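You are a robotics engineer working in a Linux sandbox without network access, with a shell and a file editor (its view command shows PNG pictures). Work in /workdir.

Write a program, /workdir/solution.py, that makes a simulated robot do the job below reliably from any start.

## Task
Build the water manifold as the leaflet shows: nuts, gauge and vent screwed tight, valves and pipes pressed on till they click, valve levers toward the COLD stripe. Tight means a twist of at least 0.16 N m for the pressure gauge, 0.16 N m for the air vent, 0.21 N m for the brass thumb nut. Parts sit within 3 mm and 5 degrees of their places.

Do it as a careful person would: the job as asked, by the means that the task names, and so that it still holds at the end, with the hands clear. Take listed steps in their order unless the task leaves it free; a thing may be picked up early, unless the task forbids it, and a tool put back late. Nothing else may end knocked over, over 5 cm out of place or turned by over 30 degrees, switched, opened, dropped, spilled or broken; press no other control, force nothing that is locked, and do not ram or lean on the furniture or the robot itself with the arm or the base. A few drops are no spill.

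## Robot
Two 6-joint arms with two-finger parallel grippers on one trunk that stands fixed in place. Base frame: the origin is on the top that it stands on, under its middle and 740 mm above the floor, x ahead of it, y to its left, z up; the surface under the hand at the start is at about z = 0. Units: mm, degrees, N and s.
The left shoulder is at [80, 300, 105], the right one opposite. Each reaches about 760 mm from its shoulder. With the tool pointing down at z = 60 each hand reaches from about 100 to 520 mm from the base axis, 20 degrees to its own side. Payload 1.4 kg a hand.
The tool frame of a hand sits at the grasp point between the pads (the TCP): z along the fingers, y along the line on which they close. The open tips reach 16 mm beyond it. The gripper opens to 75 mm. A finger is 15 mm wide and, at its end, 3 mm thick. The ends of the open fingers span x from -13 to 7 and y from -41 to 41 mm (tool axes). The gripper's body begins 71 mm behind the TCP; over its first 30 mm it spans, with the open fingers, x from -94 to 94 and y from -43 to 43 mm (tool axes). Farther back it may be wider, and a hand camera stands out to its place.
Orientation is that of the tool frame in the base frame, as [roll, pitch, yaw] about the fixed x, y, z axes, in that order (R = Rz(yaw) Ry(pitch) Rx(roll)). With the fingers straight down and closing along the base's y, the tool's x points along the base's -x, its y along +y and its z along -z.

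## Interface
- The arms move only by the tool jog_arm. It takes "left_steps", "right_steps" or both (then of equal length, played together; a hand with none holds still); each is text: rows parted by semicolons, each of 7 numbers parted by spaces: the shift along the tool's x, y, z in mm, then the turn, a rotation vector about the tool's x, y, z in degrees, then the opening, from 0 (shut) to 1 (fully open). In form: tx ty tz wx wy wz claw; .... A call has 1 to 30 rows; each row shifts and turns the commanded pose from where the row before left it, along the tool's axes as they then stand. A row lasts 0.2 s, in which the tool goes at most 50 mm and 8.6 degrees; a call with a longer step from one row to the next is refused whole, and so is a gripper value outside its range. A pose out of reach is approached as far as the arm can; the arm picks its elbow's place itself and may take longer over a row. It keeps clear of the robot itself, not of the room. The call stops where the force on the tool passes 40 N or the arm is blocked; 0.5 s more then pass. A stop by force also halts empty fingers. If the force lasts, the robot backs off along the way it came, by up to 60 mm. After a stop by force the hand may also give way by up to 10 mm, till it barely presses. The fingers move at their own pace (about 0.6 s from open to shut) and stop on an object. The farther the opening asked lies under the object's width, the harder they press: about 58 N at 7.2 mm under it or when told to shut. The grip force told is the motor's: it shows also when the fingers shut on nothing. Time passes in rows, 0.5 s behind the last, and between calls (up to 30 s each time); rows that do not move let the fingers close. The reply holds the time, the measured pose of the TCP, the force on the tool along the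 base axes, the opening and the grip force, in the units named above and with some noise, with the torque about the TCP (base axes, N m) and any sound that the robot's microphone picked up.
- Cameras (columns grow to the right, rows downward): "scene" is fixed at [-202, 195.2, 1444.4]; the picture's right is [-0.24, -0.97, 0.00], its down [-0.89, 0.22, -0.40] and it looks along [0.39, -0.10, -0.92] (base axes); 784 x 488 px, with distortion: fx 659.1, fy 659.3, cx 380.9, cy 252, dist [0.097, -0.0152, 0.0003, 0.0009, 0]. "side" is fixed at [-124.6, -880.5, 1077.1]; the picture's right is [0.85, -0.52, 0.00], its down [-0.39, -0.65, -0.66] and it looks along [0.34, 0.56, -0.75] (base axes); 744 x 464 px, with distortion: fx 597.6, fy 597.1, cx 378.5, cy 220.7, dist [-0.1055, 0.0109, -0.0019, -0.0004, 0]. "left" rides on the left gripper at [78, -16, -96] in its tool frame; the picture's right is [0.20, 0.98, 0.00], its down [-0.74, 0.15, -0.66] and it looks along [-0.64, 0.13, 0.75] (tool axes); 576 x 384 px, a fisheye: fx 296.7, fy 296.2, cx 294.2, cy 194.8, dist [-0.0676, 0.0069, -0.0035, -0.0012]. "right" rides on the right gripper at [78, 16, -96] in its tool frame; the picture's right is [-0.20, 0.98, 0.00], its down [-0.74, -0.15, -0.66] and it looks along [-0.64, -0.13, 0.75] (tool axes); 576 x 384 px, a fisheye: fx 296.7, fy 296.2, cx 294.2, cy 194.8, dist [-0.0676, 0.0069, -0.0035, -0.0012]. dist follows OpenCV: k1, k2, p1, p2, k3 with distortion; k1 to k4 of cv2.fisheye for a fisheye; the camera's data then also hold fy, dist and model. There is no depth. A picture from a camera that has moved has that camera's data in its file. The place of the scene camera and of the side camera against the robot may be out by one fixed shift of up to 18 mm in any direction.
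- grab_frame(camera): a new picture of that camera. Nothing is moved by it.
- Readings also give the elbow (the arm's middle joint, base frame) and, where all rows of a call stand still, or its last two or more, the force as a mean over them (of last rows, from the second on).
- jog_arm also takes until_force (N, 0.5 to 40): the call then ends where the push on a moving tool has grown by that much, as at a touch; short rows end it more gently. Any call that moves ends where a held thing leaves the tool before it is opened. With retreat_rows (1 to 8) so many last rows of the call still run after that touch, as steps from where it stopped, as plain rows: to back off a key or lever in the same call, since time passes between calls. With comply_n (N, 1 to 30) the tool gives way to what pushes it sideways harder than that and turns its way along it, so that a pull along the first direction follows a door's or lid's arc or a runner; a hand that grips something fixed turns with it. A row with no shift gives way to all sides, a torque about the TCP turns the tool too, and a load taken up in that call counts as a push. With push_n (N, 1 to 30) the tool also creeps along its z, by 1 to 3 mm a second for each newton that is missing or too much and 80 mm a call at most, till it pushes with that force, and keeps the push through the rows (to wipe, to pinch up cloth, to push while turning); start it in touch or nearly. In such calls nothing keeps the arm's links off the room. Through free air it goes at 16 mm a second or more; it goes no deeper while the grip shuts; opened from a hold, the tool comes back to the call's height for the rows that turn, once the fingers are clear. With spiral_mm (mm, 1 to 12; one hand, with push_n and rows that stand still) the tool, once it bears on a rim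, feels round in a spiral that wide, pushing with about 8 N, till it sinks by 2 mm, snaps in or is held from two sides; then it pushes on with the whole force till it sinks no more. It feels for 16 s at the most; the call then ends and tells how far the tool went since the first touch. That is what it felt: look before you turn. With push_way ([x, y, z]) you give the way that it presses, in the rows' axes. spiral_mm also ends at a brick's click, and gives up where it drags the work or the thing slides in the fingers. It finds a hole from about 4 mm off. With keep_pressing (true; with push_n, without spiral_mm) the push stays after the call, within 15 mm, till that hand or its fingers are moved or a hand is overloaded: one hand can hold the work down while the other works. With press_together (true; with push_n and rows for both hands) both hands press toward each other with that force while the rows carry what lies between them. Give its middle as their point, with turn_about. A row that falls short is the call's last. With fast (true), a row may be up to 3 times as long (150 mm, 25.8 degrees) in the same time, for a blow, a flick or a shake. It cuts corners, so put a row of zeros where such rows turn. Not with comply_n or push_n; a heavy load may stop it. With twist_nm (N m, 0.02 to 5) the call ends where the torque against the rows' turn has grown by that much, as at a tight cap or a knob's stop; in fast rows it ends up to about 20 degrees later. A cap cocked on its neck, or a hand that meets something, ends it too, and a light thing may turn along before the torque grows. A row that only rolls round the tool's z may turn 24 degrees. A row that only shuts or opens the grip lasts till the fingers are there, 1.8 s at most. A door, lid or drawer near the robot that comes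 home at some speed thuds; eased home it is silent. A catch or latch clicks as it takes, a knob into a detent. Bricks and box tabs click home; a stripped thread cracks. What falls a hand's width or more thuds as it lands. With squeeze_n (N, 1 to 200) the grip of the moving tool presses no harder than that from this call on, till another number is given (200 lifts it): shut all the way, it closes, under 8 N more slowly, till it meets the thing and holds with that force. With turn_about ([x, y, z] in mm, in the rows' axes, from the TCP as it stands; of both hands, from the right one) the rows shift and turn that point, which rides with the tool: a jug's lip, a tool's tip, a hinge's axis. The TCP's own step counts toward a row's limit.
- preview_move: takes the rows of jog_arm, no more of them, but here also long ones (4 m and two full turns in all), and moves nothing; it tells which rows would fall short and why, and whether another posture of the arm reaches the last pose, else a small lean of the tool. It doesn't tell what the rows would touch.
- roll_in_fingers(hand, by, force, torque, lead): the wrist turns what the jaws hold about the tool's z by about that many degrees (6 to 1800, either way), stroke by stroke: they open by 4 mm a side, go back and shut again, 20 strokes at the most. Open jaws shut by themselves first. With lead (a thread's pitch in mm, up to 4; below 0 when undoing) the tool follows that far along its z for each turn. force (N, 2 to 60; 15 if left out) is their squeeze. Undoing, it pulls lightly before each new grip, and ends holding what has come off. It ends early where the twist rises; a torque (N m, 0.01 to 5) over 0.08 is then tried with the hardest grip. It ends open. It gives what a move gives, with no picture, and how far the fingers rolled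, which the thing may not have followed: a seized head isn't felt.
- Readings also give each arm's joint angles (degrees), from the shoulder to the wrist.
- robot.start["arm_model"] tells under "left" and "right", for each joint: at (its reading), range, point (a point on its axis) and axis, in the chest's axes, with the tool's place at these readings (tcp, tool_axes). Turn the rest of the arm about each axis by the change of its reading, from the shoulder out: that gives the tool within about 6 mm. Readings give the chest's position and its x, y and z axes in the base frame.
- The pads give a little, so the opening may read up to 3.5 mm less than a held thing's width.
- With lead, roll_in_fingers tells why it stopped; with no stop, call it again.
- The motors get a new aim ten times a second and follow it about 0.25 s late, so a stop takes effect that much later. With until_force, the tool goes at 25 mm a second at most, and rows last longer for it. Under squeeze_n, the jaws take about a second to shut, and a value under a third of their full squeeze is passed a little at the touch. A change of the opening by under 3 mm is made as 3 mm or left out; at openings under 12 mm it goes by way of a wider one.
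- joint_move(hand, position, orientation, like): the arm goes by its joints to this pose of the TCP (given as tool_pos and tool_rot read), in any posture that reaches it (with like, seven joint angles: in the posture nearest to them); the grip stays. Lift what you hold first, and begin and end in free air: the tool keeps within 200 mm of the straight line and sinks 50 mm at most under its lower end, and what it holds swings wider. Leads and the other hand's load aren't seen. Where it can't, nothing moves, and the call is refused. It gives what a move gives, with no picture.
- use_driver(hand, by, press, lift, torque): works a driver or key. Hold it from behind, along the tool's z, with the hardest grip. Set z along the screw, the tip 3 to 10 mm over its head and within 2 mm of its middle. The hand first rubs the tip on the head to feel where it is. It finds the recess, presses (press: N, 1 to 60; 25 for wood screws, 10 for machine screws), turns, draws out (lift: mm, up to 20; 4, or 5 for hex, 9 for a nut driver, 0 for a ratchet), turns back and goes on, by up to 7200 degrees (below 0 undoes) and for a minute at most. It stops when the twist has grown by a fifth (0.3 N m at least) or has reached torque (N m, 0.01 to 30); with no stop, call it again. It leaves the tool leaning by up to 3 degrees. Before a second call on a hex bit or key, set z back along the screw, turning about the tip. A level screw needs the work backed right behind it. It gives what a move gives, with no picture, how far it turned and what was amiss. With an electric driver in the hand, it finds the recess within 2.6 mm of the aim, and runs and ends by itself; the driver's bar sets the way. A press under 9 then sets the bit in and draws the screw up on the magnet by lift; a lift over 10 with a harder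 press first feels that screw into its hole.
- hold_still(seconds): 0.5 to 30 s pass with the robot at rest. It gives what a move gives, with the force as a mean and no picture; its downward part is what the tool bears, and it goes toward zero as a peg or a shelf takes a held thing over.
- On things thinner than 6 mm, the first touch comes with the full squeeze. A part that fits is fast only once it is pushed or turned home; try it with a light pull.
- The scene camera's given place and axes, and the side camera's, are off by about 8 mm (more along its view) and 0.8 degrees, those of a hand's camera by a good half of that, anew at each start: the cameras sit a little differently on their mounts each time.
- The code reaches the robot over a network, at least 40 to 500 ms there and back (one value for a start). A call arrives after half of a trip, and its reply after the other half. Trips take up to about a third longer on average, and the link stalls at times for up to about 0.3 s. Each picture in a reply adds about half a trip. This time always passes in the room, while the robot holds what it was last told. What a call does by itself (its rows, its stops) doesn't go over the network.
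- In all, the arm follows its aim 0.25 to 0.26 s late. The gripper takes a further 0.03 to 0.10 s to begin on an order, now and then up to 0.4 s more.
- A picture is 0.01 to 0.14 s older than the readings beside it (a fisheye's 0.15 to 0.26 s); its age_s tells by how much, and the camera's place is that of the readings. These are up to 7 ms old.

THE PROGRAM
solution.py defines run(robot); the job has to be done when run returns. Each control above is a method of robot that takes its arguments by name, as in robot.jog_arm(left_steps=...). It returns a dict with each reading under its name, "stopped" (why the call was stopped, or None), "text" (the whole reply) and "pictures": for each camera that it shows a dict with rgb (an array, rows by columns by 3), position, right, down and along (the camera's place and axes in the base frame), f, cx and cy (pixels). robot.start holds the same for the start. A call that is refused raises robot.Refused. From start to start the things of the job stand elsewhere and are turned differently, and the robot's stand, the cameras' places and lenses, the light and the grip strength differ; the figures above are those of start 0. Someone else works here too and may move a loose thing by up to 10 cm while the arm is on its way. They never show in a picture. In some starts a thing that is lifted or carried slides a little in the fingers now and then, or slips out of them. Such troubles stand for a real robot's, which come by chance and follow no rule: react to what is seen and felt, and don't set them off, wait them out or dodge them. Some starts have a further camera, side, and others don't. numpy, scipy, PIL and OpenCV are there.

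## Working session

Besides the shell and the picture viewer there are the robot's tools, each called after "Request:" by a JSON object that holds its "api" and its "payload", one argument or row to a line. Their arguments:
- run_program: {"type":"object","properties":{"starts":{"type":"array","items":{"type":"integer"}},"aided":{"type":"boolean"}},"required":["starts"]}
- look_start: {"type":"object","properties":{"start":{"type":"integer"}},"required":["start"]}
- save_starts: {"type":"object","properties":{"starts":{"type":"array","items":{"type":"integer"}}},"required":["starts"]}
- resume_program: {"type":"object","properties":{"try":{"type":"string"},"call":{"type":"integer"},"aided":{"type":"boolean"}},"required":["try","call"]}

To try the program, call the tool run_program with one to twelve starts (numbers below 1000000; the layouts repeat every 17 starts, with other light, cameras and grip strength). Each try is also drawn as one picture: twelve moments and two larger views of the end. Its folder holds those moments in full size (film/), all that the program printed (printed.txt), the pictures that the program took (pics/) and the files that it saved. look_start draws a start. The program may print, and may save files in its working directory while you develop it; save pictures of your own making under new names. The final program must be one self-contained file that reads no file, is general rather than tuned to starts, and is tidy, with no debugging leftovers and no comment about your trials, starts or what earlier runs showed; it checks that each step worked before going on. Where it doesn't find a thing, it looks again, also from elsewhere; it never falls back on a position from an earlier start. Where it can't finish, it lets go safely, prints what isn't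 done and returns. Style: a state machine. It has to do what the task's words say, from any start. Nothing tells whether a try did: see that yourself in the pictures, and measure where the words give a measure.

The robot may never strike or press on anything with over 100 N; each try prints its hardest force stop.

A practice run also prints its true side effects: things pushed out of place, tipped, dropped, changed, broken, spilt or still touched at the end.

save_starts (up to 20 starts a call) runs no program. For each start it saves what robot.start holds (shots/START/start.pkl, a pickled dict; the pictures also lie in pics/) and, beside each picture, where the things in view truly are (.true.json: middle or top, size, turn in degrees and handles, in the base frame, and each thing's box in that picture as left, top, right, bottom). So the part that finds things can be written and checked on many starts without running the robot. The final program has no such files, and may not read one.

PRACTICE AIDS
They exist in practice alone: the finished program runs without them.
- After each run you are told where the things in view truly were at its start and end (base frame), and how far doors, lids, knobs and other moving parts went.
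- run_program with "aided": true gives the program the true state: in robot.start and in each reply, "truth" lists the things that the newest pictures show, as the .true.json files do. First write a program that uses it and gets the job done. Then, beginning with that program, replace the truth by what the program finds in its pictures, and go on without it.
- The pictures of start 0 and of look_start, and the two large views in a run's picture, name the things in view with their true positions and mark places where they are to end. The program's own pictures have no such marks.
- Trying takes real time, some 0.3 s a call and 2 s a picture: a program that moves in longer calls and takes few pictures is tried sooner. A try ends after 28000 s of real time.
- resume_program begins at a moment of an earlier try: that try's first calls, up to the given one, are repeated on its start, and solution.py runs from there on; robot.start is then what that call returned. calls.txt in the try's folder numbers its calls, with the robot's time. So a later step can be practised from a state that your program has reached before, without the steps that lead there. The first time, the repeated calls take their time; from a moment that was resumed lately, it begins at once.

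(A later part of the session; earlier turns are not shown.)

```bash
cd /workdir; cat src/09_planning.py; cat exp/lab.py exp/drag.py exp/quiet.py
```

```text
# -------------------------------------------------------------------- choosing grips and stops

NEVER = 1e6
WIDE_GAP, NARROW_GAP = 20, 10
GRIP_SLACK, STOP_COST = 2.0, 16.0
SKEWS = np.array([0 * UP, *(yaw * UP + roll for yaw in (-24, -12, 0, 12, 24) for roll in (0 * UP, *ring(13, 0, 6)))])
FINGERTIP = np.array([0.5, 0.0, 16.0])


def tilt_of(tools):
    return angle_between(tools[..., :3, 2], -UP)


def top_of(kind, poses):
    return apply(poses, kind.hull)[..., 2].max(-1)


def opening_for(width, room):
    return min(round(width + room), FULL_OPENING)


def lifted(tools, by):
    """Tool poses moved up the way that keeps a part between the fingers."""
    closing = tools[..., :3, 1]
    way = unit(UP - closing * closing[..., 2:]) * np.asarray(by)[..., None]
    return shift(*np.moveaxis(way, -1, 0)) @ tools


def leaned(arm, tools):
    """Tool poses leaned outward a little, where the arm would not reach them otherwise."""
    poses = tools.reshape(-1, 4, 4).copy()
    across = np.cross(UP, unit((poses[:, :3, 3] - shoulder(arm.side)) * [1, 1, 0]))
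    short = np.arange(len(poses))
    for _ in range(4):
        short = short[arm.reach(poses[short]) < 3]
        if len(short):
            poses[short, :3, :3] = (Rotation.from_rotvec(-3.5 * across[short], degrees=True).as_matrix()
                                    @ poses[short, :3, :3])
    return poses.reshape(tools.shape)


def hovering(arm, tools, tops):
    """Poses above tool poses in which the fingertips are clear of parts of these heights."""
    return leaned(arm, lifted(tools, np.clip(tops + 8 - apply(tools, [FINGERTIP])[..., 0, 2], 18, 45)))


def pose_costs(terrain, tools, widths, tops, straight):
    """How awkward it is to open and shut the fingers round parts at many tool poses.

    From there the tool has to rise by the length straight without leaning, and on over the part's top.
    """
    shape, tools, arm = tools.shape[:-2], tools.reshape(-1, 4, 4), terrain.arm
    costs = np.full(len(tools), NEVER)
    index = np.flatnonzero((tools[:, 2, 2] < -0.4) & (np.abs(tools[:, 2, 1]) < 0.86))
    index = index[arm.reach(tools[index]) > 2.5]
    tools, widths, tops = tools[index], *(np.broadcast_to(each, shape).ravel()[index] for each in (widths, tops))
    q = arm.solve(tools)
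    room = np.minimum(arm.room(q), arm.reach(lifted(tools, straight)))
    reached = (room > 2.5) & (arm.reach(hovering(arm, tools, tops)) > 2.5)
    for width in np.unique(widths):
        k = np.flatnonzero(reached & (widths == width))
        k = k[terrain.admits(q[k], opening_for(width, NARROW_GAP), TIGHT)]
        costs[index[k]] = (8 * ~terrain.admits(q[k], opening_for(width, WIDE_GAP), TIGHT)
                           + 4 * ~terrain.admits(q[k], opening_for(width, WIDE_GAP), NEAR)
                           + 8 * np.exp(-room[k] / 6) + 14 * np.exp((14 - q[k, 2]) / 20)
                           + (0.3 + arm.wariness / 8) * np.maximum(q[k, 2] - 125, 0)
                           + tilt_of(tools[k]) / 12 + np.interp(np.abs(tools[k, 2, 1]), (0, 0.3, 0.4), (0, 3.6, 40)))
    return costs.reshape(shape)


def widest_opening(terrain, tool, width, rooms=(WIDE_GAP, 15, NARROW_GAP, 7)):
    """As wide an opening round a part as its surroundings allow."""
    q = terrain.arm.solve(tool[None])
    return opening_for(width, next((room for room in rooms if terrain.admits(q, opening_for(width, room), TIGHT)[0]),
                                   rooms[-1]))


def longest_arc(terrain, seat, hold, width, top, straight):
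    """The longest clockwise sweep of a hold round the axis of a seat: its first angle and its span."""
    angles = np.arange(0, -720, -5.0)
    tools = seat @ turn("z", angles) @ hold
    free = pose_costs(terrain, tools, width, top, straight) < NEVER
    free[1:] &= np.abs(np.diff(terrain.arm.solve(tools)[:, 5])) < 30
    spans = [5.0 * (np.argmin(np.r_[free[first:], False]) - 1) for first in range(72)]
    return angles[np.argmax(spans)], max(spans)


def exposure(bench, places):
    """How far places lie out toward the table's edges, off which a part that slips might roll."""
    x, y, used = places[..., 0], places[..., 1], CHART[bench.chart.stood_on][:, 1]
    return np.max([170 - x, used.min() + 60 - y, y - used.max() + 60], 0).clip(0)


def stops_for(bench, part):
    """Many pairs of a pose in which to let go of a part and of the rest it comes to, and the room round each."""
    kind, empty = part.kind, bench.heights([part])[::CHART_STEP, ::CHART_STEP] < 1
    clean, speckled = (cv2.distanceTransform(np.pad(empty & bench.chart.bare(lax), 1).astype(np.uint8), cv2.DIST_L2, 5)
                       for lax in (False, True))
    room = np.maximum(clean, np.minimum(speckled, 2))[1:-1, 1:-1] * CHART_STEP * CELL

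    def room_round(points):
        return room[tuple(index // CHART_STEP for index in cells(points[..., :2]))].min(-1)

    places = CHART[::2, ::2].reshape(-1, 3)
    places = places[(np.abs(shoulder_range(places) - 340) < 170) & (exposure(bench, places) < 85)]
    appeal = -0.12 * norm(places - bench.plate[:3, 3]) - 0.04 * norm(places - part.centre)
    appeal -= 0.1 * exposure(bench, places)
    rest, level = kind.resting(part.pose)
    stops = [[turned_about(part.centre, yaw * UP) @ rest] * 2 for yaw in range(0, 360 * bool(level), 30)]
    for stop in np.array(kind.stops):
        footprint = thinned(apply(stop[0], kind.hull) * [1, 1, 0], kind.radius / 12)
        yaws = np.arange(0, 1 if kind.round and abs(stop[0, 2, 2]) > 0.99 else 360, 15 if kind.radius > 100 else 30)
        for spin in turn("z", yaws):
            spare = room_round(places[:, None] + apply(spin, footprint))
            merit = np.where(spare > 12, np.minimum(spare, 70) + appeal, -np.inf)
            for _ in range(24):
                if merit.max() > -np.inf:
                    place = places[merit.argmax()]
                    stops.append(shift(*place) @ spin @ stop)
                    merit[norm(places - place) < 60] = -np.inf
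    stops = np.array(stops).reshape(-1, 2, 4, 4)
    spare = room_round(apply(stops[:, 0], kind.hull))
    return stops[spare > 12], spare[spare > 12]


class Route:
    """The cheapest chain of grips, and of stops on the table between them, from a part to its seat.

    A bold route pays no heed to small parts that lie in the fingers' way, and may brush other things.
    """

    def __init__(self, bench, hands, part, step, bold=False):
        self.bench, self.hands, self.part, self.kind, self.step = bench, hands, part, part.kind, step
        self.bold = bold
        self.terrains = {hand: self.terrain(hand) for hand in hands}
        self.seat = bench.plate @ step.seat
        self.finish = {hand: self.seat_costs(hand, self.kind.grips, self.kind.widths).min(0)
                       + self.kind.grip_costs / 2 for hand in hands}
        self.onward, self.stops = dict(self.finish), None

    def terrain(self, hand):
        ignored = [part for part in self.bench.loose if part is self.part or self.bold and part.kind in SMALL_KINDS]
        return Terrain((self.bench.heights(ignored) - 4 * self.bold).clip(0), hand.arm, 0.0)

    def costs(self, hand, poses, holds, widths, straight=8.0):
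        """For each pose of the part, each of its symmetries and each hold: how awkward that hold is there."""
        found = [np.zeros((0, len(self.kind.symmetries), len(holds)))]
        batch = max(1, 12000 // (len(self.kind.symmetries) * len(holds)))
        for some in (poses[first:first + batch] for first in range(0, len(poses), batch)):
            tools = some[:, None, None] @ self.kind.symmetries[:, None] @ holds
            found.append(pose_costs(self.terrains[hand], tools, widths, top_of(self.kind, some)[:, None, None],
                                    straight))
            for failed, tool in self.bench.mishaps:
                same_spot = norm(apply(tools - tool, [FINGERTIP])[..., 0, :]) < 10
                found[-1] += 8 * (same_spot & (np.abs(tools[..., :3, 1] @ tool[:3, 1]) > 0.95))
                if failed is hand:
                    found[-1] += 10 * (np.abs((tools - tool)[..., :3, :]) < (0.25, 0.25, 0.25, 15)).all((-1, -2))
        return np.concatenate(found)

    def grip_costs(self, hand, poses, straight=8.0):
        return self.costs(hand, poses, self.kind.grips, self.kind.widths, straight) + self.kind.grip_costs / 2

    def seat_costs(self, hand, holds, widths, above=np.eye(4)):
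        costs = self.costs(hand, (above @ self.seat)[None], holds, widths, self.step.joint.entry + 6)[0]
        tilts = tilt_of(self.seat @ self.kind.symmetries[:, None] @ holds)
        if self.step.joint.way == "screw":
            return np.max([np.roll(costs, k, 0) for k in range(3)], 0) + 0.9 * tilts
        if self.step.joint.way == "press":
            return costs + (0.25 if self.kind.round else 2.0) * np.maximum(tilts - 15, 0)
        return costs

    def add_stops(self):
        """Works out what it costs to go on from each stop, and from each grip by way of up to three stops."""
        self.stops, room = stops_for(self.bench, self.part)
        cramped = 14.0 * (room < 22) + 0.1 * exposure(self.bench, self.stops[:, 0, :3, 3])
        toppled = np.abs(self.stops[:, 0] - self.stops[:, 1]).max((1, 2)) > 0.01
        puts = {hand: self.grip_costs(hand, self.stops[:, 0]).min(1) for hand in self.hands}
        takes = {hand: puts[hand].copy() for hand in self.hands}
        for hand in self.hands:
            takes[hand][toppled] = self.grip_costs(hand, self.stops[toppled, 1]).min(1) + 10
        for _ in range(3):
            self.stop_values = STOP_COST + cramped + np.min(
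                [(takes[hand] + self.onward[hand]).min(1) for hand in self.hands], 0)
            self.onward = {hand: np.minimum(self.finish[hand],
                                            (puts[hand] + self.stop_values[:, None]).min(0, initial=NEVER))
                           for hand in self.hands}

    def pick(self, busy):
        """The hand, the skew, the symmetry and the grip to take the part with, or None."""
        for skews in (SKEWS[:1], SKEWS[:len(SKEWS) if self.kind in SMALL_KINDS else 1]):
            poses = np.array([self.part.askew(skew) for skew in skews])
            here = np.array([self.grip_costs(hand, poses, draw_of(self.part)) + 2 * (hand is not busy)
                             + norm(skews * [2, 2, 1])[:, None, None] for hand in self.hands])
            if here.min() < NEVER and self.stops is None and self.totals(here).min() > 2 * STOP_COST:
                self.add_stops()
            totals = self.totals(here)
            if totals.min() < NEVER:
                k, skew, symmetry, grip = np.unravel_index(totals.argmin(), totals.shape)
                return self.hands[k], skews[skew], self.kind.symmetries[symmetry], grip
        return None

    def totals(self, here):
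        return here + np.array([self.onward[hand] for hand in self.hands])[:, None, None]

    def put(self, hand, grasp, width, seat_allowed=True):
        """Where to take the held part: a stop, or None for its seat, and the symmetry to do that in.

        With no place for it, the symmetry is None too. A part that sits deeper in the fingers than was
        meant is let go a little above the table.
        """
        hold, options = (inv(grasp) @ shift(z=-GRIP_SLACK))[None], [(NEVER, None, None)]
        for above in shift(z=np.array([0, 2, 4, 7, 10])):
            if seat_allowed:
                costs = self.seat_costs(hand, hold, width, above)[:, 0]
                options.append((costs.min(), None, self.kind.symmetries[costs.argmin()]))
            if self.stops is None and options[-1][0] > 1.6 * STOP_COST:
                self.add_stops()
            if self.stops is not None and len(self.stops):
                costs = (self.costs(hand, above @ self.stops[:, 0], hold, width)[..., 0]
                         + np.minimum(self.stop_values, NEVER / 2)[:, None])
                k, symmetry = np.unravel_index(costs.argmin(), costs.shape)
                options.append((costs.min(), (above @ self.stops[k, 0], self.stops[k, 1]),
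                                self.kind.symmetries[symmetry]))
            best = min(options, key=lambda option: option[0])
            if best[0] < NEVER / 4:
                break
        return best[1:]


def drag_stroke(bench, arm, part):
    """Tool poses in which shut fingers, laid flat over a far part, draw it a free way toward the arm, or None."""
    way, tilt, roll, beyond = grid((0, -15, 15, -30, 30), (45, 50, 55, 60), (-90, 90), (14, 6, -2, -10)).T
    frames = shift(*part.centre[:2]) @ turn("z", heading(part.centre - shoulder(arm.side)) + way)
    poses, path = inv(frames) @ part.pose, frames[:, None] @ shift(np.arange(0, -101, -10))
    tips = shift(apply(poses, part.kind.hull)[..., 0].max(-1) + beyond, 0, 6)
    tools = path @ (tips @ turn("y", 180 - tilt) @ turn("z", roll) @ shift(*-FINGERTIP))[:, None]
    heights, q = bench.heights([part]), arm.solve(tools)
    free = Terrain(heights, arm, 0.0).admits(q.reshape(-1, 6), 0, TIGHT).reshape(q.shape[:2]) & (q[..., 2] > 25)
    free &= (heights[cells(apply(path @ poses[:, None], part.kind.hull)[..., :2])] < 1).all(-1)
    lengths = np.cumprod(free, 1).sum(1)
    best = np.argmax(8 * lengths + beyond - 0.3 * np.abs(way) - 0.5 * tilt)
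    return tools[best, :lengths[best]] if lengths[best] > 3 else None


def draw_of(part):
    """How far a part has to be drawn straight up before it is free."""
    return 38.0 if part.hole else 8.0


import pickle, os, re, traceback, resource
np.set_printoptions(precision=1,suppress=True,linewidth=200)
NOW=[0.0]; TRUTH=[None]; PICS=[0]; JOB=[None]
def say(*a):
    with open('say.txt','a') as f: f.write(f'[{NOW[0]:.0f}] '+' '.join(map(str,a))+'\n')
def put(name,e):
    with open(name+'.pkl','ab') as f: pickle.dump(e,f)
def remark(r): return [l for l in (r.get('text') or '').split('\n') if l and not l.startswith(('left_','right_','chest','time_s')) and 'joints allow' not in l]
def startno():
    m=re.search(r'start(\d+)',os.getcwd()); return int(m.group(1)) if m else int(os.environ.get('START',0))
def after(cls,name):
    def deco(f):
        old=getattr(cls,name)
        def new(s,*a,**k):
            r=old(s,*a,**k); f(s,r,*a,**k); return r
        setattr(cls,name,new)
    return deco
def r1(x): return np.round(np.asarray(x,float),1).tolist()
def caller():
    return [f.name for f in traceback.extract_stack()[:-2] if f.name not in ('new','run','<module>','play','steer','wrapped','logged')][-5:]
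@after(Hand,'note')
def _(s,_r,reply):
    NOW[0]=reply['time_s']; rm=remark(reply)
    put('trace',dict(hand=s.name,aim=s.aim,q=s.q,tool=s.tool,opening=s.opening,r={k[len(s.name)+1:]:v for k,v in reply.items() if k.startswith(s.name)},t=NOW[0],text=rm,stopped=reply['stopped'],by=caller()))
    if reply['stopped'] or any('heard' in l for l in rm): say('   !',caller()[-3:],' | '.join(rm)[:160])
LAST=[None]
def flush():
    if LAST[0] is not None: put('log',LAST[0]); LAST[0]=None
def picture(s):
    if not s.rested: s.play([s.aim])
    g=s.robot.grab_frame(camera=s.name); p=g['pictures'][s.name]; TRUTH[0]=g.get('truth') or TRUTH[0]; flush(); PICS[0]+=1; B=JOB[0].bench; h=JOB[0].crew.hold
    LAST[0]=dict(n=PICS[0],tag=' '.join(caller()[-3:]),hand=s.name,pic=p,q=s.q,slack=s.slack,width=s.width,truth=TRUTH[0],tool=s.tool,mount=s.mount,tone=s.tone,t=NOW[0],bodies=[],
        chart=np.array([B.chart.seen,B.chart.wood,B.chart.ridges,B.chart.stood_on],np.float16),errors=JOB[0].calibration and JOB[0].calibration.state,plate=B.plate,rack=B.rack,loose=[(x.kind.name,x.pose,x.quality,x.hole) for x in B.loose],steps=[(x.placed,x.fast,x.turned) for x in B.steps],hold=h and (h.part.kind.name,h.grasp,h.score),step=JOB[0].step and B.steps.index(JOB[0].step))
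    return p
Hand.picture=picture
KINDS=[PLATE,CLAMP,NUT,GAUGE,VENT,*BARS.values(),*VALVES.values(),*PIPES.values()]
_fit=fit; FITS=[]
def fit(view,solids,T,*a,**k):
    f=_fit(view,solids,T,*a,**k); name=next((k.name for k in KINDS if k.solids is solids),'assembly'); FITS.append((name,round(f.score,2),f.count)); del FITS[:-4]
    if LAST[0] and view.rgb is LAST[0]['pic']['rgb']: LAST[0]['bodies'].append((name,f.pose,f.score,f.count))
    return f
def logged(name):
    old=getattr(Job,name)
    def wrapped(s):
        c=time.process_time(); JOB[0]=s
        if name not in ('choose','search'): say(name.upper(),(f'{s.bench.steps.index(s.step)}:{s.step.kind.name}' if s.step else ''),(r1(s.part.centre),round(float(s.part.quality),2)) if s.part and name in ('pick','inspect') else '')
        try: return old(s)
        except Exception as e:
            say('  ##',type(e).__name__,e,'' if isinstance(e,Setback) else traceback.format_exc()); raise
        finally:
            if time.process_time()-c>8 and not os.environ.get('START'): say('   cpu',round(time.process_time()-c))
    setattr(Job,name,wrapped)
for _s in State:
    if _s is not State.END: logged(_s.name.lower())
@after(Calibration,'update')
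def _(s,r,hand,q,slack,view,found):
    if not r or found.score<.75: say('   calib',hand.name,r,round(found.score,2))
@after(Job,'chart_anew')
def _(s,r): say('   plate',r1(s.calibration.state[24:]),'errors',r1(s.calibration.state[:24])); stock(s.bench)
def stock(B): say('   stock',', '.join(f'{p.kind.name} {p.centre.round().astype(int).tolist()} {p.quality:.2f}' for p in B.loose if not p.hole),'| rack',B.rack is not None)
@after(Job,'search')
def _(s,r):
    say('SEARCH',s.crew.busy.name,'lacking',[k.name for k in KINDS[1:] if s.bench.lacking(k,SURE)>0],'->',r.name)
    if r is not State.CHOOSE or not any(s.bench.lacking(k,SURE)>0 for k in KINDS[1:]): stock(s.bench)
@after(Route,'pick')
def _(s,r,busy):
    if r: t=s.part.askew(r[1])@r[2]@s.kind.grips[r[3]]; say('   route',r[0].name,'grip',r[3],'skew'*int(r[1].any()) and r1(r[1]),'tilt',round(tilt_of(t)),'finish',round(min(s.finish[r[0]][r[3]],999)),'onward',round(min(s.onward[r[0]][r[3]],999)))
@after(Route,'put')
def _(s,r,*a,**k):
    if r[0] is not None: say('   stop at',r1(r[0][0][:3,3]))
_feel=Crew.feel
def feel(s,view):
    g=s.hold.grasp; _feel(s,view); m=s.hold.part.kind.middle; say(f'   #{PICS[0]} feel {s.hold.score:.2f}',r1(apply(s.hold.grasp,m)-apply(g,m)),r1(untwist(s.hold.grasp@inv(g))[3:]))
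Crew.feel=feel
@after(Crew,'take')
def _(s,r,hand,part,*a): say(f'   #{PICS[0]} took q{part.quality:.2f}',r1(part.centre),'width',hand.width,'F',r1(hand.reading('wrist_force')))
@after(Fitter,'sight_seat')
def _(s,r,view,step): say(f'   #{PICS[0]} seat',FITS[-2 if step.carrier else -1:],r1(untwist(inv(s.bench.plate@step.seat)@r)))
@after(Fitter,'see_placed')
def _(s,r,step):
    say(f'   placed? fit {r[0].fit.score:.2f} n{r[0].fit.count} share {r[0].share:.2f} vis {r[0].visible:.2f}',r1(r[1]),'turned',round(step.turned),'fast',step.fast)
    if TRUTH[0]:
        P=[t for t in TRUTH[0] if 'backplate' in t['name']]; ts=[t for t in TRUTH[0] if step.kind.name.split()[-1] in t['name']]
        if P and ts:
            c=apply(s.bench.plate@step.seat,step.kind.middle); t=min(ts,key=lambda t:norm(c-t['centre'])); T=shift(*P[0]['centre'][:2])@turn('z',P[0]['yaw'])
            say('   truth',t['name'],r1(apply(inv(T),t['centre'])),round(wrap(t['yaw']-P[0]['yaw'])),t['tilt'],t['foot_top_z'],'plate',P[0]['centre'][:2],P[0]['yaw'])
@after(Groping,'missed')
def _(s,r,offset):
    c=JOB[0].crew; say('   peck',r1(FOOT[0]),'tilt',round(tilt_of(c.hold.hand.tool)),'F',r1(c.hold.hand.reading('wrist_force')))
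FOOT=[None]
@after(Fitter,'foot')
def _(s,r,seat): FOOT[0]=r
@after(Fitter,'lay')
def _(s,r,step,seat): say('   laid',r,r1(FOOT[0]))
@after(Hand,'exert')
def _(s,r,forces,point,**k): say('   exert',round(-forces[-1][2]),'tool',r1(s.tool[:3,3]),'F',r1(s.reading('wrist_force')))
@after(Fitter,'press')
def _(s,r,step,seat): say('   pressed',step.fast,r1(s.foot(seat)))
@after(Fitter,'thumb')
def _(s,r,step): say('   thumbed',step.fast)
@after(Fitter,'screw_on')
def _(s,r,step,seat): say('   screwed on',s.hold.span,r1(s.foot(seat)))
@after(Fitter,'best_strokes')
def _(s,r,step): say('   strokes',r[0].name,'tilt',round(tilt_of(r[1])),'span',r[3])
@after(Hand,'sweep')
def _(s,r,tools,push=0,**k):
    if push: say('   stroke lag',round(wrap(heading(s.tool[:3,1])-heading(tools[-1][:3,1])),1),'off',r1((s.tool-tools[-1])[:3,3]),'w',s.width,'turned',round(JOB[0].step.turned),'M',s.reading('moment')[2],k,(r or '')[:60])
@after(Hand,'anchor')
def _(s,r): say('   anchor',s.adrift)
@after(Job,'finish')
def _(s,r): flush(); say('END cpu',round(time.process_time()),'MB',resource.getrusage(0).ru_maxrss//1024,'pics',PICS[0])
@after(Crew,'drag')
def _(s,r,hand,part,tools): say('   dragged',len(tools),r1(part.centre))

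GRIP_RANGE=590.0
TRIED=[]
_choose=Job.choose
def choose(s):
    r=_choose(s)
    if s.crew.floor>KNOWN_FLOOR or r in (State.CHART,State.SURVEY,State.CALIBRATE): return r
    far=[p for p in s.bench.loose if p.kind in SMALL_KINDS and (shoulder_range(p.centre)>590 or p.handled and p not in TRIED)]
    far=[p for p in far if p not in TRIED and p.failures<3]
    if not far or len(TRIED)>=3: return State.FINISH
    s.part=max(far,key=lambda p:(p.handled,shoulder_range(p.centre))); s.step=next(x for x in s.bench.steps if x.kind is s.part.kind); s.drags=0
    return State.INSPECT
Job.choose=choose
def carry(s):
    TRIED.append(s.crew.hold.part); s.crew.look(s.crew.hold.hand); s.crew.let_go(); return State.CHOOSE
Job.carry=carry
@after(Crew,'drag')
def _(s,r,part): say('   dragged',r1(part.centre))
print=say
```

```bash
cd /workdir; cat src/04_parts.py src/05_terrain.py
```

```text
# ------------------------------------------------------------------------------------- parts

ALONG_X, ALONG_Y = turn("y", 90), turn("x", -90)
SADDLE_X, BAR_Y, SADDLE_FLOOR, STUD_TOP = 128.0, 37.5, 16.0, 67.0
STUB_XS, NIPPLE_X = (-84.0, -28.0, 28.0), 84.0
FINGER_SECTIONS = ((16, 5.0, 5.8, -4.0, 0.0, 2.8), (12.5, 8.5, 5.6, -9.6, 0.2, 3.8),
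                   (-8.4, 10.3, 5.4, -27.7, 0.8, 7.5), (-21.2, 6.0, 5.6, -39.7, 1.8, 12.3),
                   (-48, 6.1, 5.5, -63.9, 3.5, 23.8), (-62, 8.0, 7.5, -70.0, 3.5, 45.0))


def finger_corners(opening, s):
    """The four corners of each section of one finger, in the tool's frame."""
    return np.array([[(front, s * (opening / 2 + inner), z), (edge, s * (opening / 2 + outer), z),
                      (back, s * (opening / 2 + inner + 2), z), (back, s * (opening / 2 + inner), z)]
                     for z, front, edge, back, inner, outer in FINGER_SECTIONS])


@functools.cache
def gripper_solids(opening):
    solids = [box((-94, 2), (-48, 48), (-100, -60), BLACK, traced=False)]
    for s in (-1, 1):
        solids += [Solid(np.vstack(pair), BLACK, traced=k < 4)
                   for k, pair in enumerate(itertools.pairwise(finger_corners(opening, s)))]
    return solids


ARM_SOLIDS = [[box(*spans, BLACK, traced=False)] for spans in (
    ((-45, 65), (-45, 45), (-100, 45)), ((-45, 45), (-48, 48), (-45, 305)), ((-100, 40), (-45, 45), (-40, 285)),
    ((-45, 45), (-50, 50), (-40, 110)), ((-100, 5), (-50, 50), (-190, -50)), ((0, 100), (-40, 40), (-125, -85)))]
STAND = [drum(125, (0, 40), BLACK, shift(-5), 12, traced=False),
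         *(box((5, 105), (s * 195, s * 405), (0, 8), BLACK, traced=False) for s in (-1, 1)),
         *(drum(110, (0, 150), BLACK, shift(60, s * 300), 12, traced=False) for s in (-1, 1))]


def arm_bodies(side, q):
    """Rough boxes round the links of an arm, to know what it hides in a picture."""
    frames = link_frames(side, q)
    return list(zip([*ARM_SOLIDS, gripper_solids(75)], frames[:4] + 3 * frames[6:]))


def either_way(*tilts):
    return sorted({s * tilt for s in (-1, 1) for tilt in tilts})


def grips(point, spins, tilts, width, depth=6.0, cost=0.0, frame=np.eye(4)):
    """Grips round a point of a part, from above its z axis or tilted about the closing line.

    The point lies between the pads by the given depth beyond the TCP; with no depth, the lowest
    corner of the fingertips is level with it.
    """
    spin, tilt = grid(spins, tilts).T
    poses = shift(*point) @ frame @ turn("z", spin) @ turn("y", 180 - tilt) @ shift(1.0, 0.0, -(depth or 12))
    if depth is None:
        poses[:, 2, 3] += point[2] - apply(poses, finger_corners(width, 1).reshape(-1, 3))[..., 2].min(1)
    return [(T, width, cost) for T in poses]


class Kind:
    """A sort of part: its shape, the ways it can lie and be gripped, and the turns that don't matter.

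    A rest is its pose when it lies at the table's origin, and a lean one in which it is propped up.
    Marks are the places of its colours by which it is first noticed. A stop is a pose in which it
    may be let go on the table, with the rest that it then comes to. After a half turn about its flip
    axis a part looks much the same, but need not fit that way, so it is kept the way round that it came.
    """

    def __init__(self, name, solids, rests, marks, holds=(), spins=1, flip=None, yaw_step=15, leans=(),
                 stops=None, weight=0.9):
        self.name, self.solids, self.marks, self.weight = name, solids, marks, weight
        self.rests, self.plain_rests = [*rests, *leans], len(rests)
        self.stops = stops or [(rest, rest) for rest in rests[:2]]
        self.round, self.yaw_step = spins > 2, yaw_step
        corners = np.vstack([solid.points for solid in solids])
        self.middle = (corners.min(0) + corners.max(0)) / 2
        self.top, self.radius = corners[:, 2].max(), norm(corners - self.middle).max()
        self.symmetries = turn("z", np.arange(spins) * 360 / spins)
        self.over = shift(*self.middle * UP) @ turn(flip, 180) @ shift(*-self.middle * UP) if flip else None
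        self.likenesses = np.concatenate([self.symmetries, self.symmetries @ self.over]) if flip else self.symmetries
        self.grips, self.widths, self.grip_costs = (np.array([hold[k] for hold in holds]) for k in range(3))
        self.skin = Skin(solids, np.clip(self.radius / 11, 2.2, 5.0))
        self.hull = thinned(np.vstack([corners, self.skin.points]), 9.0)

    def resting(self, T):
        """The plain rest on the table that is nearest to a pose, and whether it is close to it."""
        spun = T @ turn("z", heading(T[2, :2]) + 180) if self.round and abs(T[2, 2]) < 0.97 else T
        poses, rests = spun @ self.likenesses, np.array(self.rests[:self.plain_rests])
        leans = angle_between(poses[:, None, 2, :3], rests[:, 2, :3])
        i, j = np.unravel_index(leans.argmin(), leans.shape)
        middle = apply(T, self.middle)
        level = turned_about(middle, swing(poses[i, :3, :3] @ rests[j, 2, :3], UP)) @ T
        drop = middle[2] - apply(rests[j], self.middle)[2]
        return shift(z=-drop) @ level, leans[i, j] < 7 and abs(drop) < 3.5


def end_to_end(length, cost):
    """Grips on both ends of a round part that lies on its side."""
    return grips((0, 0, length / 2), (90, 270), (0,), length, 10, cost, turn("y", -90))


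def lying(height, middle, roll=0.0):
    """The rest of a part whose z axis lies level, along the table's x."""
    return shift(z=height) @ turn("x", roll) @ ALONG_X @ shift(z=-middle)


def on_table(solids, T):
    """The pose raised or lowered until the solids just touch the table."""
    return shift(z=-min(apply(T, solid.points)[:, 2].min() for solid in solids)) @ T


def plate_kind():
    """The plate's x runs toward the inlets and its y toward the HOT stripe."""
    solids = [box((-169.5, 169.5), (-77.8, 77.8), (5, 6), GREY),
              box((-95, 95), (59.1, 75), (6, 6.3), RED),
              box((-95, 95), (-75, -59.1), (6, 6.3), BLUE)]
    for x in (-SADDLE_X, SADDLE_X):
        def prism(section):
            return Solid([(x + dx, y, z) for dx in (-10.9, 10.9) for y, z in section], BLACK)

        block = (23.6, SADDLE_FLOOR), (23.6, 36), (19.6, 40)
        post = (51.4, SADDLE_FLOOR), (51.4, 36), (55.5, 40), (61.8, 40), (61.8, SADDLE_FLOOR)
        solids += [box((x - 10.9, x + 10.9), (-61.8, 61.8), (6, SADDLE_FLOOR), BLACK),
                   prism([(s * y, z) for s in (-1, 1) for y, z in block]),
                   drum(8, (40, STUD_TOP), GREY, shift(x))]
        for s in (-1, 1):
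            solids.append(prism([(s * y, z) for y, z in post]))
            solids += [box((x + k * 12, x + k * 15.8), (s * 56.3, s * 61.8), (30, 49.7), BLACK)
                       for k in (-1, 1)]
    marks = [(colour, (x, y, 6)) for colour, y in ((RED, 67), (BLUE, -67)) for x in (-50, -25, 0, 25, 50)]
    return Kind("plate", solids, [np.eye(4)], marks, yaw_step=4)


def bar_kind(colour):
    axis = shift(z=15.2) @ ALONG_X
    solids = [box((-145.3, 145.3), (-12.4, 12.4), (2.6, 27.3), WOOD, traced=False),
              box((-145.3, 145.3), (-12.4, 12.4), (27.3, 27.8), GREY),
              drum(24.3, (-153.9, -145.3), BRASS, axis, 6), drum(24.3, (145.3, 151.2), BRASS, axis, 6),
              drum(18.2, (151.2, 172.3), COPPER, axis), drum(11.6, (34.6, 43), BRASS, shift(NIPPLE_X))]
    solids += [box((s * 104.1, s * 115.8), (-14.9, 14.9), (0, 30.3), colour) for s in (-1, 1)]
    solids += [drum(22.6, (27.8, 34.6), BRASS, shift(x), 6, 30) for x in (*STUB_XS, NIPPLE_X)]
    for x in STUB_XS:
        solids += [drum(15.7, (34.6, 52.6), COPPER, shift(x)), drum((15.7, 13), (52.6, 54), COPPER, shift(x)),
                   drum(8.4, (54, 54.2), BLACK, shift(x))]
    holds = [hold for x, cost in ((4, 0), (-22, 3), (30, 3), (-50, 10), (56, 10))
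             for hold in grips((x, 0, 14), (0, 180), range(-30, 31, 10), 25, cost=cost)]
    holds += [hold for s in (-1, 1) for hold in grips((0, 3 * s, 15.2), (0, 180), (-20, 0, 20), 25, 12, 6,
                                                     turn("x", -90 * s))]
    rests = [on_table(solids, turn("x", roll)) for roll in (0, -90, 90)]
    stops = [(on_table(solids, turn("x", roll)), rests[0]) for roll in (0, -32, 32)]
    return Kind(f"{NAMES[colour]} bar", solids, rests, [(colour, (x, 0, 25)) for x in (-110, 110)],
                holds, 1, "z", 3, stops=stops, weight=5.3)


def clamp_kind():
    solids = [box((-10.95, 10.95), (-60.8, 60.8), (0, 11.7), BLACK)]
    places = ((0, 0), (-14, 4), (14, 4), (-30, 16), (30, 16))
    holds = [hold for y, cost in places for hold in grips((0, y, 2.5), (90,), range(-40, 41, 10), 22, None, cost)]
    holds += [hold for y, cost in places
              for hold in grips((-1, y, 5.85), (90, 270), (-30, -15, 0, 15, 30), 12, 16, cost, turn("y", -90))]
    rests = [np.eye(4), shift(z=11) @ ALONG_X @ shift(z=-6)]
    leans = [on_table(solids, turn("x", lean)) for lean in (-30, -14, 14, 30)]
    stops = [(rests[0], rests[0]), (on_table(solids, turn("y", 47)), shift(-4))]
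    return Kind("clamp", solids, rests, [(BLACK, (0, 0, 6))], holds, 2, "y", 6, leans, stops)


def nut_kind():
    solids = [drum(27.2, (0.1, 13.9), BRASS), drum(7.5, (-0.1, 14.1), BLACK, traced=False)]
    holds = grips((0, 0, 3.5), (0,), either_way(0, 5, 10, 20, 30, 40), 28, None)
    holds += grips((0, 0, 7), (0,), either_way(55, 60), 28, 10, 4) + end_to_end(14, 6)
    return Kind("nut", solids, [np.eye(4), lying(14, 7)], [(BRASS, (0, 0, 7))], holds, 24, "y",
                stops=[(np.eye(4), np.eye(4))])


def gauge_kind():
    solids = [drum(21.5, (0, 14.6), BRASS), drum(39.2, (14.6, 34.6), BLACK, traced=0.3),
              drum(36.3, (34.6, 34.8), GREY)]
    holds = grips((0, 0, 26), (0,), range(-60, 61, 5), 40, 8)
    holds += grips((0, 0, 24), (0,), either_way(75, 90), 40, 8, 2)
    holds += grips((0, 0, 21), (0,), either_way(120, 130, 140, 150), 40, 9, 2)
    holds += end_to_end(35, 6)
    rests = [np.eye(4), lying(20, 24), shift(z=35) @ turn("y", 180)]
    return Kind("gauge", solids, rests, [(GREY, (0, 0, 35)), (BRASS, (0, 0, 7)), (BLACK, (0, 0, 24))], holds, 24,
                leans=[on_table(solids, turn("y", 58))])


def vent_kind():
    solids = [drum(20.8, (0, 15.2), BRASS), drum(29.4, (15.2, 43.6), BRASS),
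              drum((29.4, 26.8), (43.6, 44.8), BRASS), drum(10.2, (44.8, 54.4), RED)]
    holds = grips((0, 0, 36), (0,), range(-60, 61, 5), 30, 7)
    holds += grips((0, 0, 30), (0,), either_way(75, 90, 105, 120, 135), 30)
    holds += [hold for z in (21, 30, 39) for hold in grips((0, 0, z), (0,), either_way(75, 90, 105), 30, 11, 8)]
    holds += end_to_end(54, 6)
    leans = [shift(z=19) @ turn("y", lean) @ shift(z=-28) for lean in (70, 105)]
    return Kind("vent", solids, [np.eye(4), lying(15, 28)], [(BRASS, (0, 0, 26))], holds, 24, leans=leans)


def valve_kind(colour):
    """A valve's lever lies toward its -y, where the camera is to see it. It comes lying with its x up."""
    solids = [drum(24.4, (0.7, 55.3), BRASS), drum(25.2, (2.4, 7.2), colour), drum(25.2, (48.8, 53.6), colour),
              drum(15, (0.6, 55.4), WOOD, traced=False), drum(9.7, (-19, -12), BRASS, shift(z=28) @ ALONG_Y, 12),
              Solid([(s * x, y, 28 + k * z) for s in (-1, 1) for k in (-1, 1) for y in (-24.2, -18.9)
                     for x, z in ((6, 13), (3.3, 15.7))], colour)]
    holds = [hold for spin, cost in ((90, 0), (70, 1), (110, 1))
             for hold in grips((0, 0, 44), (spin,), range(-30, 31, 10), 25, 4, cost)]
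    holds += grips((0, -6.2, 36), (0, 180), range(-30, 31, 10), 37.5, cost=2)
    for roll in (-15, 15):
        for z, tilts in ((36, (*range(30, 61, 5), 75, 90)), (20, (105, 120, 135, 150))):
            holds += grips((0, 0, z), (0, 180), either_way(*tilts), 38.5, 8.5, 2, turn("z", roll) @ shift(y=-6.6))
        for tilts, depth, cost in (((0, 15, 28, 36, 44), 12, 4), ((42, 47, 51), 17, 12)):
            holds += grips((0, 0, 28), (90, 270), either_way(*tilts), 56, depth, cost,
                           turn("z", roll) @ turn("y", 6 * roll))
    over = turned_about((0, 0, 28), (0, 180, 0))
    rests = [np.eye(4), lying(12.5, 28, 15) @ over]
    return Kind(f"{NAMES[colour]} valve", solids, rests, [(BRASS, (0, 0, 28))], holds, 1, "y",
                stops=[(rest, rest) for rest in (*rests, over)])


@functools.cache
def rack_kind(holes):
    """The rack with pipes in these holes."""
    pipes = [drum(15.7, (38, 87), colour, shift(x, y)) for colour, x, y in holes]
    return Kind("rack", RACK_WOOD + pipes, [np.eye(4)], [(colour, (x, y, 65)) for colour, x, y in holes[:3]],
                yaw_step=5)


def pipe_kind(colour):
    holds = [hold for z in (48, 62) for hold in grips((0, 0, z), (0,), range(-60, 61, 10), 16, 4)]
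    holds += grips((0, 0, 48), (0,), either_way(50, 60, 75, 90), 16, 9, 2)
    return Kind(f"{NAMES[colour]} pipe", [drum(15.7, (0.1, 79.9), colour)], [np.eye(4), lying(8, 40)],
                [(colour, (0, 0, 40))], holds, 24, "y", 10, weight=0.1)


NAMES = {RED: "red", BLUE: "blue"}
RACK_HOLES = tuple((colour, x, y) for colour, y in ((RED, 24), (BLUE, -24)) for x in (-55, 0, 55))
RACK_WOOD = [box((-82, 155), (-48, 76), (0, 8), WOOD, traced=False),
             box((-81, 81), (-45, 45), (8, 38), WOOD, traced=False),
             *(drum(12, (8, 22), WOOD, shift(125, y), 8, traced=False) for y in (-16, 44))]
PLATE, CLAMP, NUT, GAUGE, VENT = plate_kind(), clamp_kind(), nut_kind(), gauge_kind(), vent_kind()
BARS, VALVES, PIPES = ({colour: make(colour) for colour in NAMES} for make in (bar_kind, valve_kind, pipe_kind))
SMALL_KINDS = [CLAMP, NUT, GAUGE, VENT, *VALVES.values()]


# ------------------------------------------------------------------- obstacles and free paths

CELL = 2.5
CORNER = np.array([-250.0, -1100.0])
MAP_SHAPE = (440, 840)
TALL = 2000.0
TIGHT, NEAR, WIDE, ROOMY = range(4)
MARGINS = (2.5, 7.5, 15.0, 45.0)
HEADROOM = (1.5, 1.5, 10.0, 35.0)
PARKED = np.array([0.0, -35.0, 95.0, -15.0, 90.0, 0.0])
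BODY_POINTS = np.vstack([
    grid((-96, -74), (-42, -21, 0, 21, 42), (-51,)), grid((-50, -27, -4), (-42, -21, 0, 21, 42), (-62,)),
    grid((-96, -4), (-42, 0, 42), (-80, -102)), ring(32, -125, 8, (-44, 0)), ring(32, -160, 8, (-44, 0)),
    grid((15, 35, 55), (-12, 12), (-94,)), grid((72, 94), (-30, -10, 10, 30), (-91, -122))])
BODY_BERTHS, FINGER_BERTH = np.interp(BODY_POINTS[:, 0], (-70, -4, 15), (72, 65, 48)), 44.0


def cells(xy):
    """Row and column of places in the maps."""
    index = ((xy - CORNER) / CELL + 0.5).astype(np.int32)
    return (np.clip(index[..., 0], 0, MAP_SHAPE[0] - 1), np.clip(index[..., 1], 0, MAP_SHAPE[1] - 1))


def map_places():
    return np.moveaxis(np.indices(MAP_SHAPE), 0, -1) * CELL + CORNER


def grown(heights, by):
    square, cross = np.ones((3, 3), np.uint8), cv2.getStructuringElement(cv2.MORPH_CROSS, (3, 3))
    for k in range(round(by / CELL)):
        heights = cv2.dilate(heights, square if k % 2 else cross)
    return heights


def height_map(bodies):
    pieces = [apply(T, piece) for solids, T in bodies for solid in solids for piece in solid.pieces]
    heights = np.zeros(MAP_SHAPE, np.float32)
    for P in sorted(pieces, key=lambda P: P[:, 2].max()):
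        corners = ((P[:, 1::-1] - CORNER[::-1]) / CELL).round().astype(np.int32)
        cv2.fillConvexPoly(heights, cv2.convexHull(corners), max(float(P[:, 2].max()), 0.0))
    return heights


@functools.cache
def finger_points(opening):
    """Points all over both fingers, close enough together that no part fits between them."""
    points = []
    for s in (-1, 1):
        corners = finger_corners(opening, s)
        for a, b, count in zip(corners, corners[1:], (1, 2, 1, 2, 2)):
            for section in np.linspace(a, b, count, endpoint=False):
                front, edge, back, _ = section
                steps = int(norm(edge - back) / 13) + 2
                points += [front, *np.linspace(edge, back, steps)]
        points += list(np.linspace(*corners[-1, 1:3], 5))
    return np.array(points)


class Terrain:
    """How high everything stands that one arm has to keep clear of.

    Long ways are to stay above the floor, for what has not been seen or has been moved since.
    """

    def __init__(self, heights, arm, floor):
        self.arm, self.maps = arm, []
        heights = heights.copy()
        self.add_column(heights, shoulder(-arm.side), 76)
        self.add_column(heights, MAST, 58)
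        self.links = grown(heights, MARGINS[ROOMY])
        self.add_column(self.links, MAST, 66 + MARGINS[ROOMY])
        self.add_column(heights, shoulder(arm.side), 55, 110.0)
        for before, now in itertools.pairwise((0,) + MARGINS[:ROOMY]):
            heights = grown(heights, now - before)
            self.maps.append(heights)
        self.maps[WIDE:] = np.maximum(heights, floor), np.maximum(self.links, floor)

    @staticmethod
    def add_column(heights, place, radius, top=TALL):
        row, column = cells(np.asarray(place, float)[:2])
        cv2.circle(heights, (int(column), int(row)), round(radius / CELL), top, -1)

    def clear(self, points, level):
        floor = self.maps[level][cells(points[..., :2])] + HEADROOM[level]
        return (points[..., 2] >= floor).all(-1)

    def admits(self, q, opening, level, load=None):
        """Which of many postures leave room for the arm, its fingers and the points it carries."""
        ok = self.arm.room(q) > 1.0
        frames = self.arm.frames(q[ok])
        elbow, wrist, roll, tool = frames[2], frames[3], frames[5], frames[6] @ self.arm.tip
        links = np.concatenate([apply(elbow, [(0, 0, 0), (-60, 0, 80), (-60, 0, 160)]),
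                                apply(wrist, [(0, 0, 0)]), apply(roll, [(0, 0, 0)])], -2)
        body = apply(tool, BODY_POINTS)
        body[..., 2] -= np.minimum(0.06 * body[..., 2], 4)
        free = self.clear(links, ROOMY) & self.clear(body, max(level, NEAR))
        points = finger_points(opening) if load is None else np.vstack([finger_points(opening), load])
        free[free] = self.clear(apply(tool[free], points), level)
        folded = free & (norm(tool[:, :3, 3] - shoulder(self.arm.side)) < 420)
        near = apply(inv(frames[1][folded]) @ tool[folded], np.vstack([BODY_POINTS, points]))
        near[..., 2] -= near[..., 2].clip(0, UPPER_ARM)
        berths = np.r_[BODY_BERTHS, np.full(len(points), FINGER_BERTH)] + self.arm.wariness
        free[folded] = (norm(near) > berths).all(-1)
        ok[ok] = free
        return ok


def raised(q, by, drawn_in=0.0):
    """The posture with the shoulder leaned back, which lifts the hand."""
    lifted = q + np.array([0, -by - drawn_in, drawn_in, 0, 0, 0])
    return np.clip(lifted, LIMITS[:, 0] + 3, LIMITS[:, 1] - 3) if by or drawn_in else q


JOINT_SWEEP = np.array([8.0, 8.0, 7.0, 4.5, 3.5, 3.0])


def travel_cost(a, b):
    return norm((a - b) * JOINT_SWEEP)


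def close_set(waypoints):
    return np.vstack([np.linspace(a, b, int(travel_cost(a, b) / 6) + 3)
                      for a, b in itertools.pairwise(waypoints)])


def ways_up(arm, q):
    """Postures above a given one: straight up where the arm can, else leaning out or drawn back."""
    side, tool = arm.side, forward(arm.side, q)
    across = np.cross(UP, unit((tool[:3, 3] - shoulder(side)) * [1, 1, 0]))
    found = [q]
    for height in (25, 50, 85, 130, 190):
        options = inverse(side, np.array([shift(z=height) @ turned_about(tool[:3, 3], -lean * across) @ tool
                                          for lean in (0, 5, 10, 18, 30)]))
        found += list(options[arm.room(options) > 2][:1])
    return found + [raised(q, *lift) for lift in ((8, 0), (18, 0), (32, 0), (48, 0), (12, 20), (25, 35))]


def find_path(terrain, start, goal, opening, load=None, may_escape=True):
    """Joint waypoints from start to goal, or None. Margins narrow only close to both ends."""
    for zones in (((70, 1e9, WIDE), (35, 70, NEAR), (12, 35, TIGHT)),
                  ((170, 1e9, WIDE), (80, 170, NEAR), (25, 80, TIGHT))):
        path = search_path(terrain, start, goal, opening, load, zones)
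        if path is not None:
            return path
    above = ways_up(terrain.arm, start)[2]
    if may_escape and not terrain.admits(start[None], opening, WIDE, load)[0]:
        path = find_path(terrain, above, goal, opening, load, False)
    return path and [start, *path]


def search_path(terrain, start, goal, opening, load, zones):
    known = {}

    def free(a, b):
        key = (a.tobytes(), b.tobytes())
        if key not in known:
            q = np.linspace(a, b, int(travel_cost(a, b) / 12) + 2)
            away = np.minimum(travel_cost(q, start), travel_cost(q, goal))
            known[key] = all(terrain.admits(q[(away > low) & (away <= high)], opening, level, load).all()
                             for low, high, level in zones)
        return known[key]

    def cost(path):
        return sum(travel_cost(a, b) for a, b in itertools.pairwise(path))

    exits = [q for q in ways_up(terrain.arm, start) if free(start, q)]
    entries = [q for q in ways_up(terrain.arm, goal) if free(q, goal)]
    for path in sorted(([start, a, b, goal] for a in exits for b in entries), key=cost):
        if free(path[1], path[2]):
            return path
    chance = np.random.default_rng(len(known))
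    stops = np.clip(raised((start + goal) / 2, 25) + chance.normal(0, 1, (400, 6)) * [30, 25, 30, 30, 30, 60],
                    LIMITS[:, 0] + 3, LIMITS[:, 1] - 3)
    stops = stops[terrain.admits(stops, opening, WIDE, load)]
    for stop in sorted(stops, key=lambda q: cost([start, q, goal]))[:60]:
        before = next((a for a in exits if free(a, stop)), None)
        after = None if before is None else next((b for b in entries if free(stop, b)), None)
        if after is not None:
            return [start, before, stop, after, goal]
    return None
```

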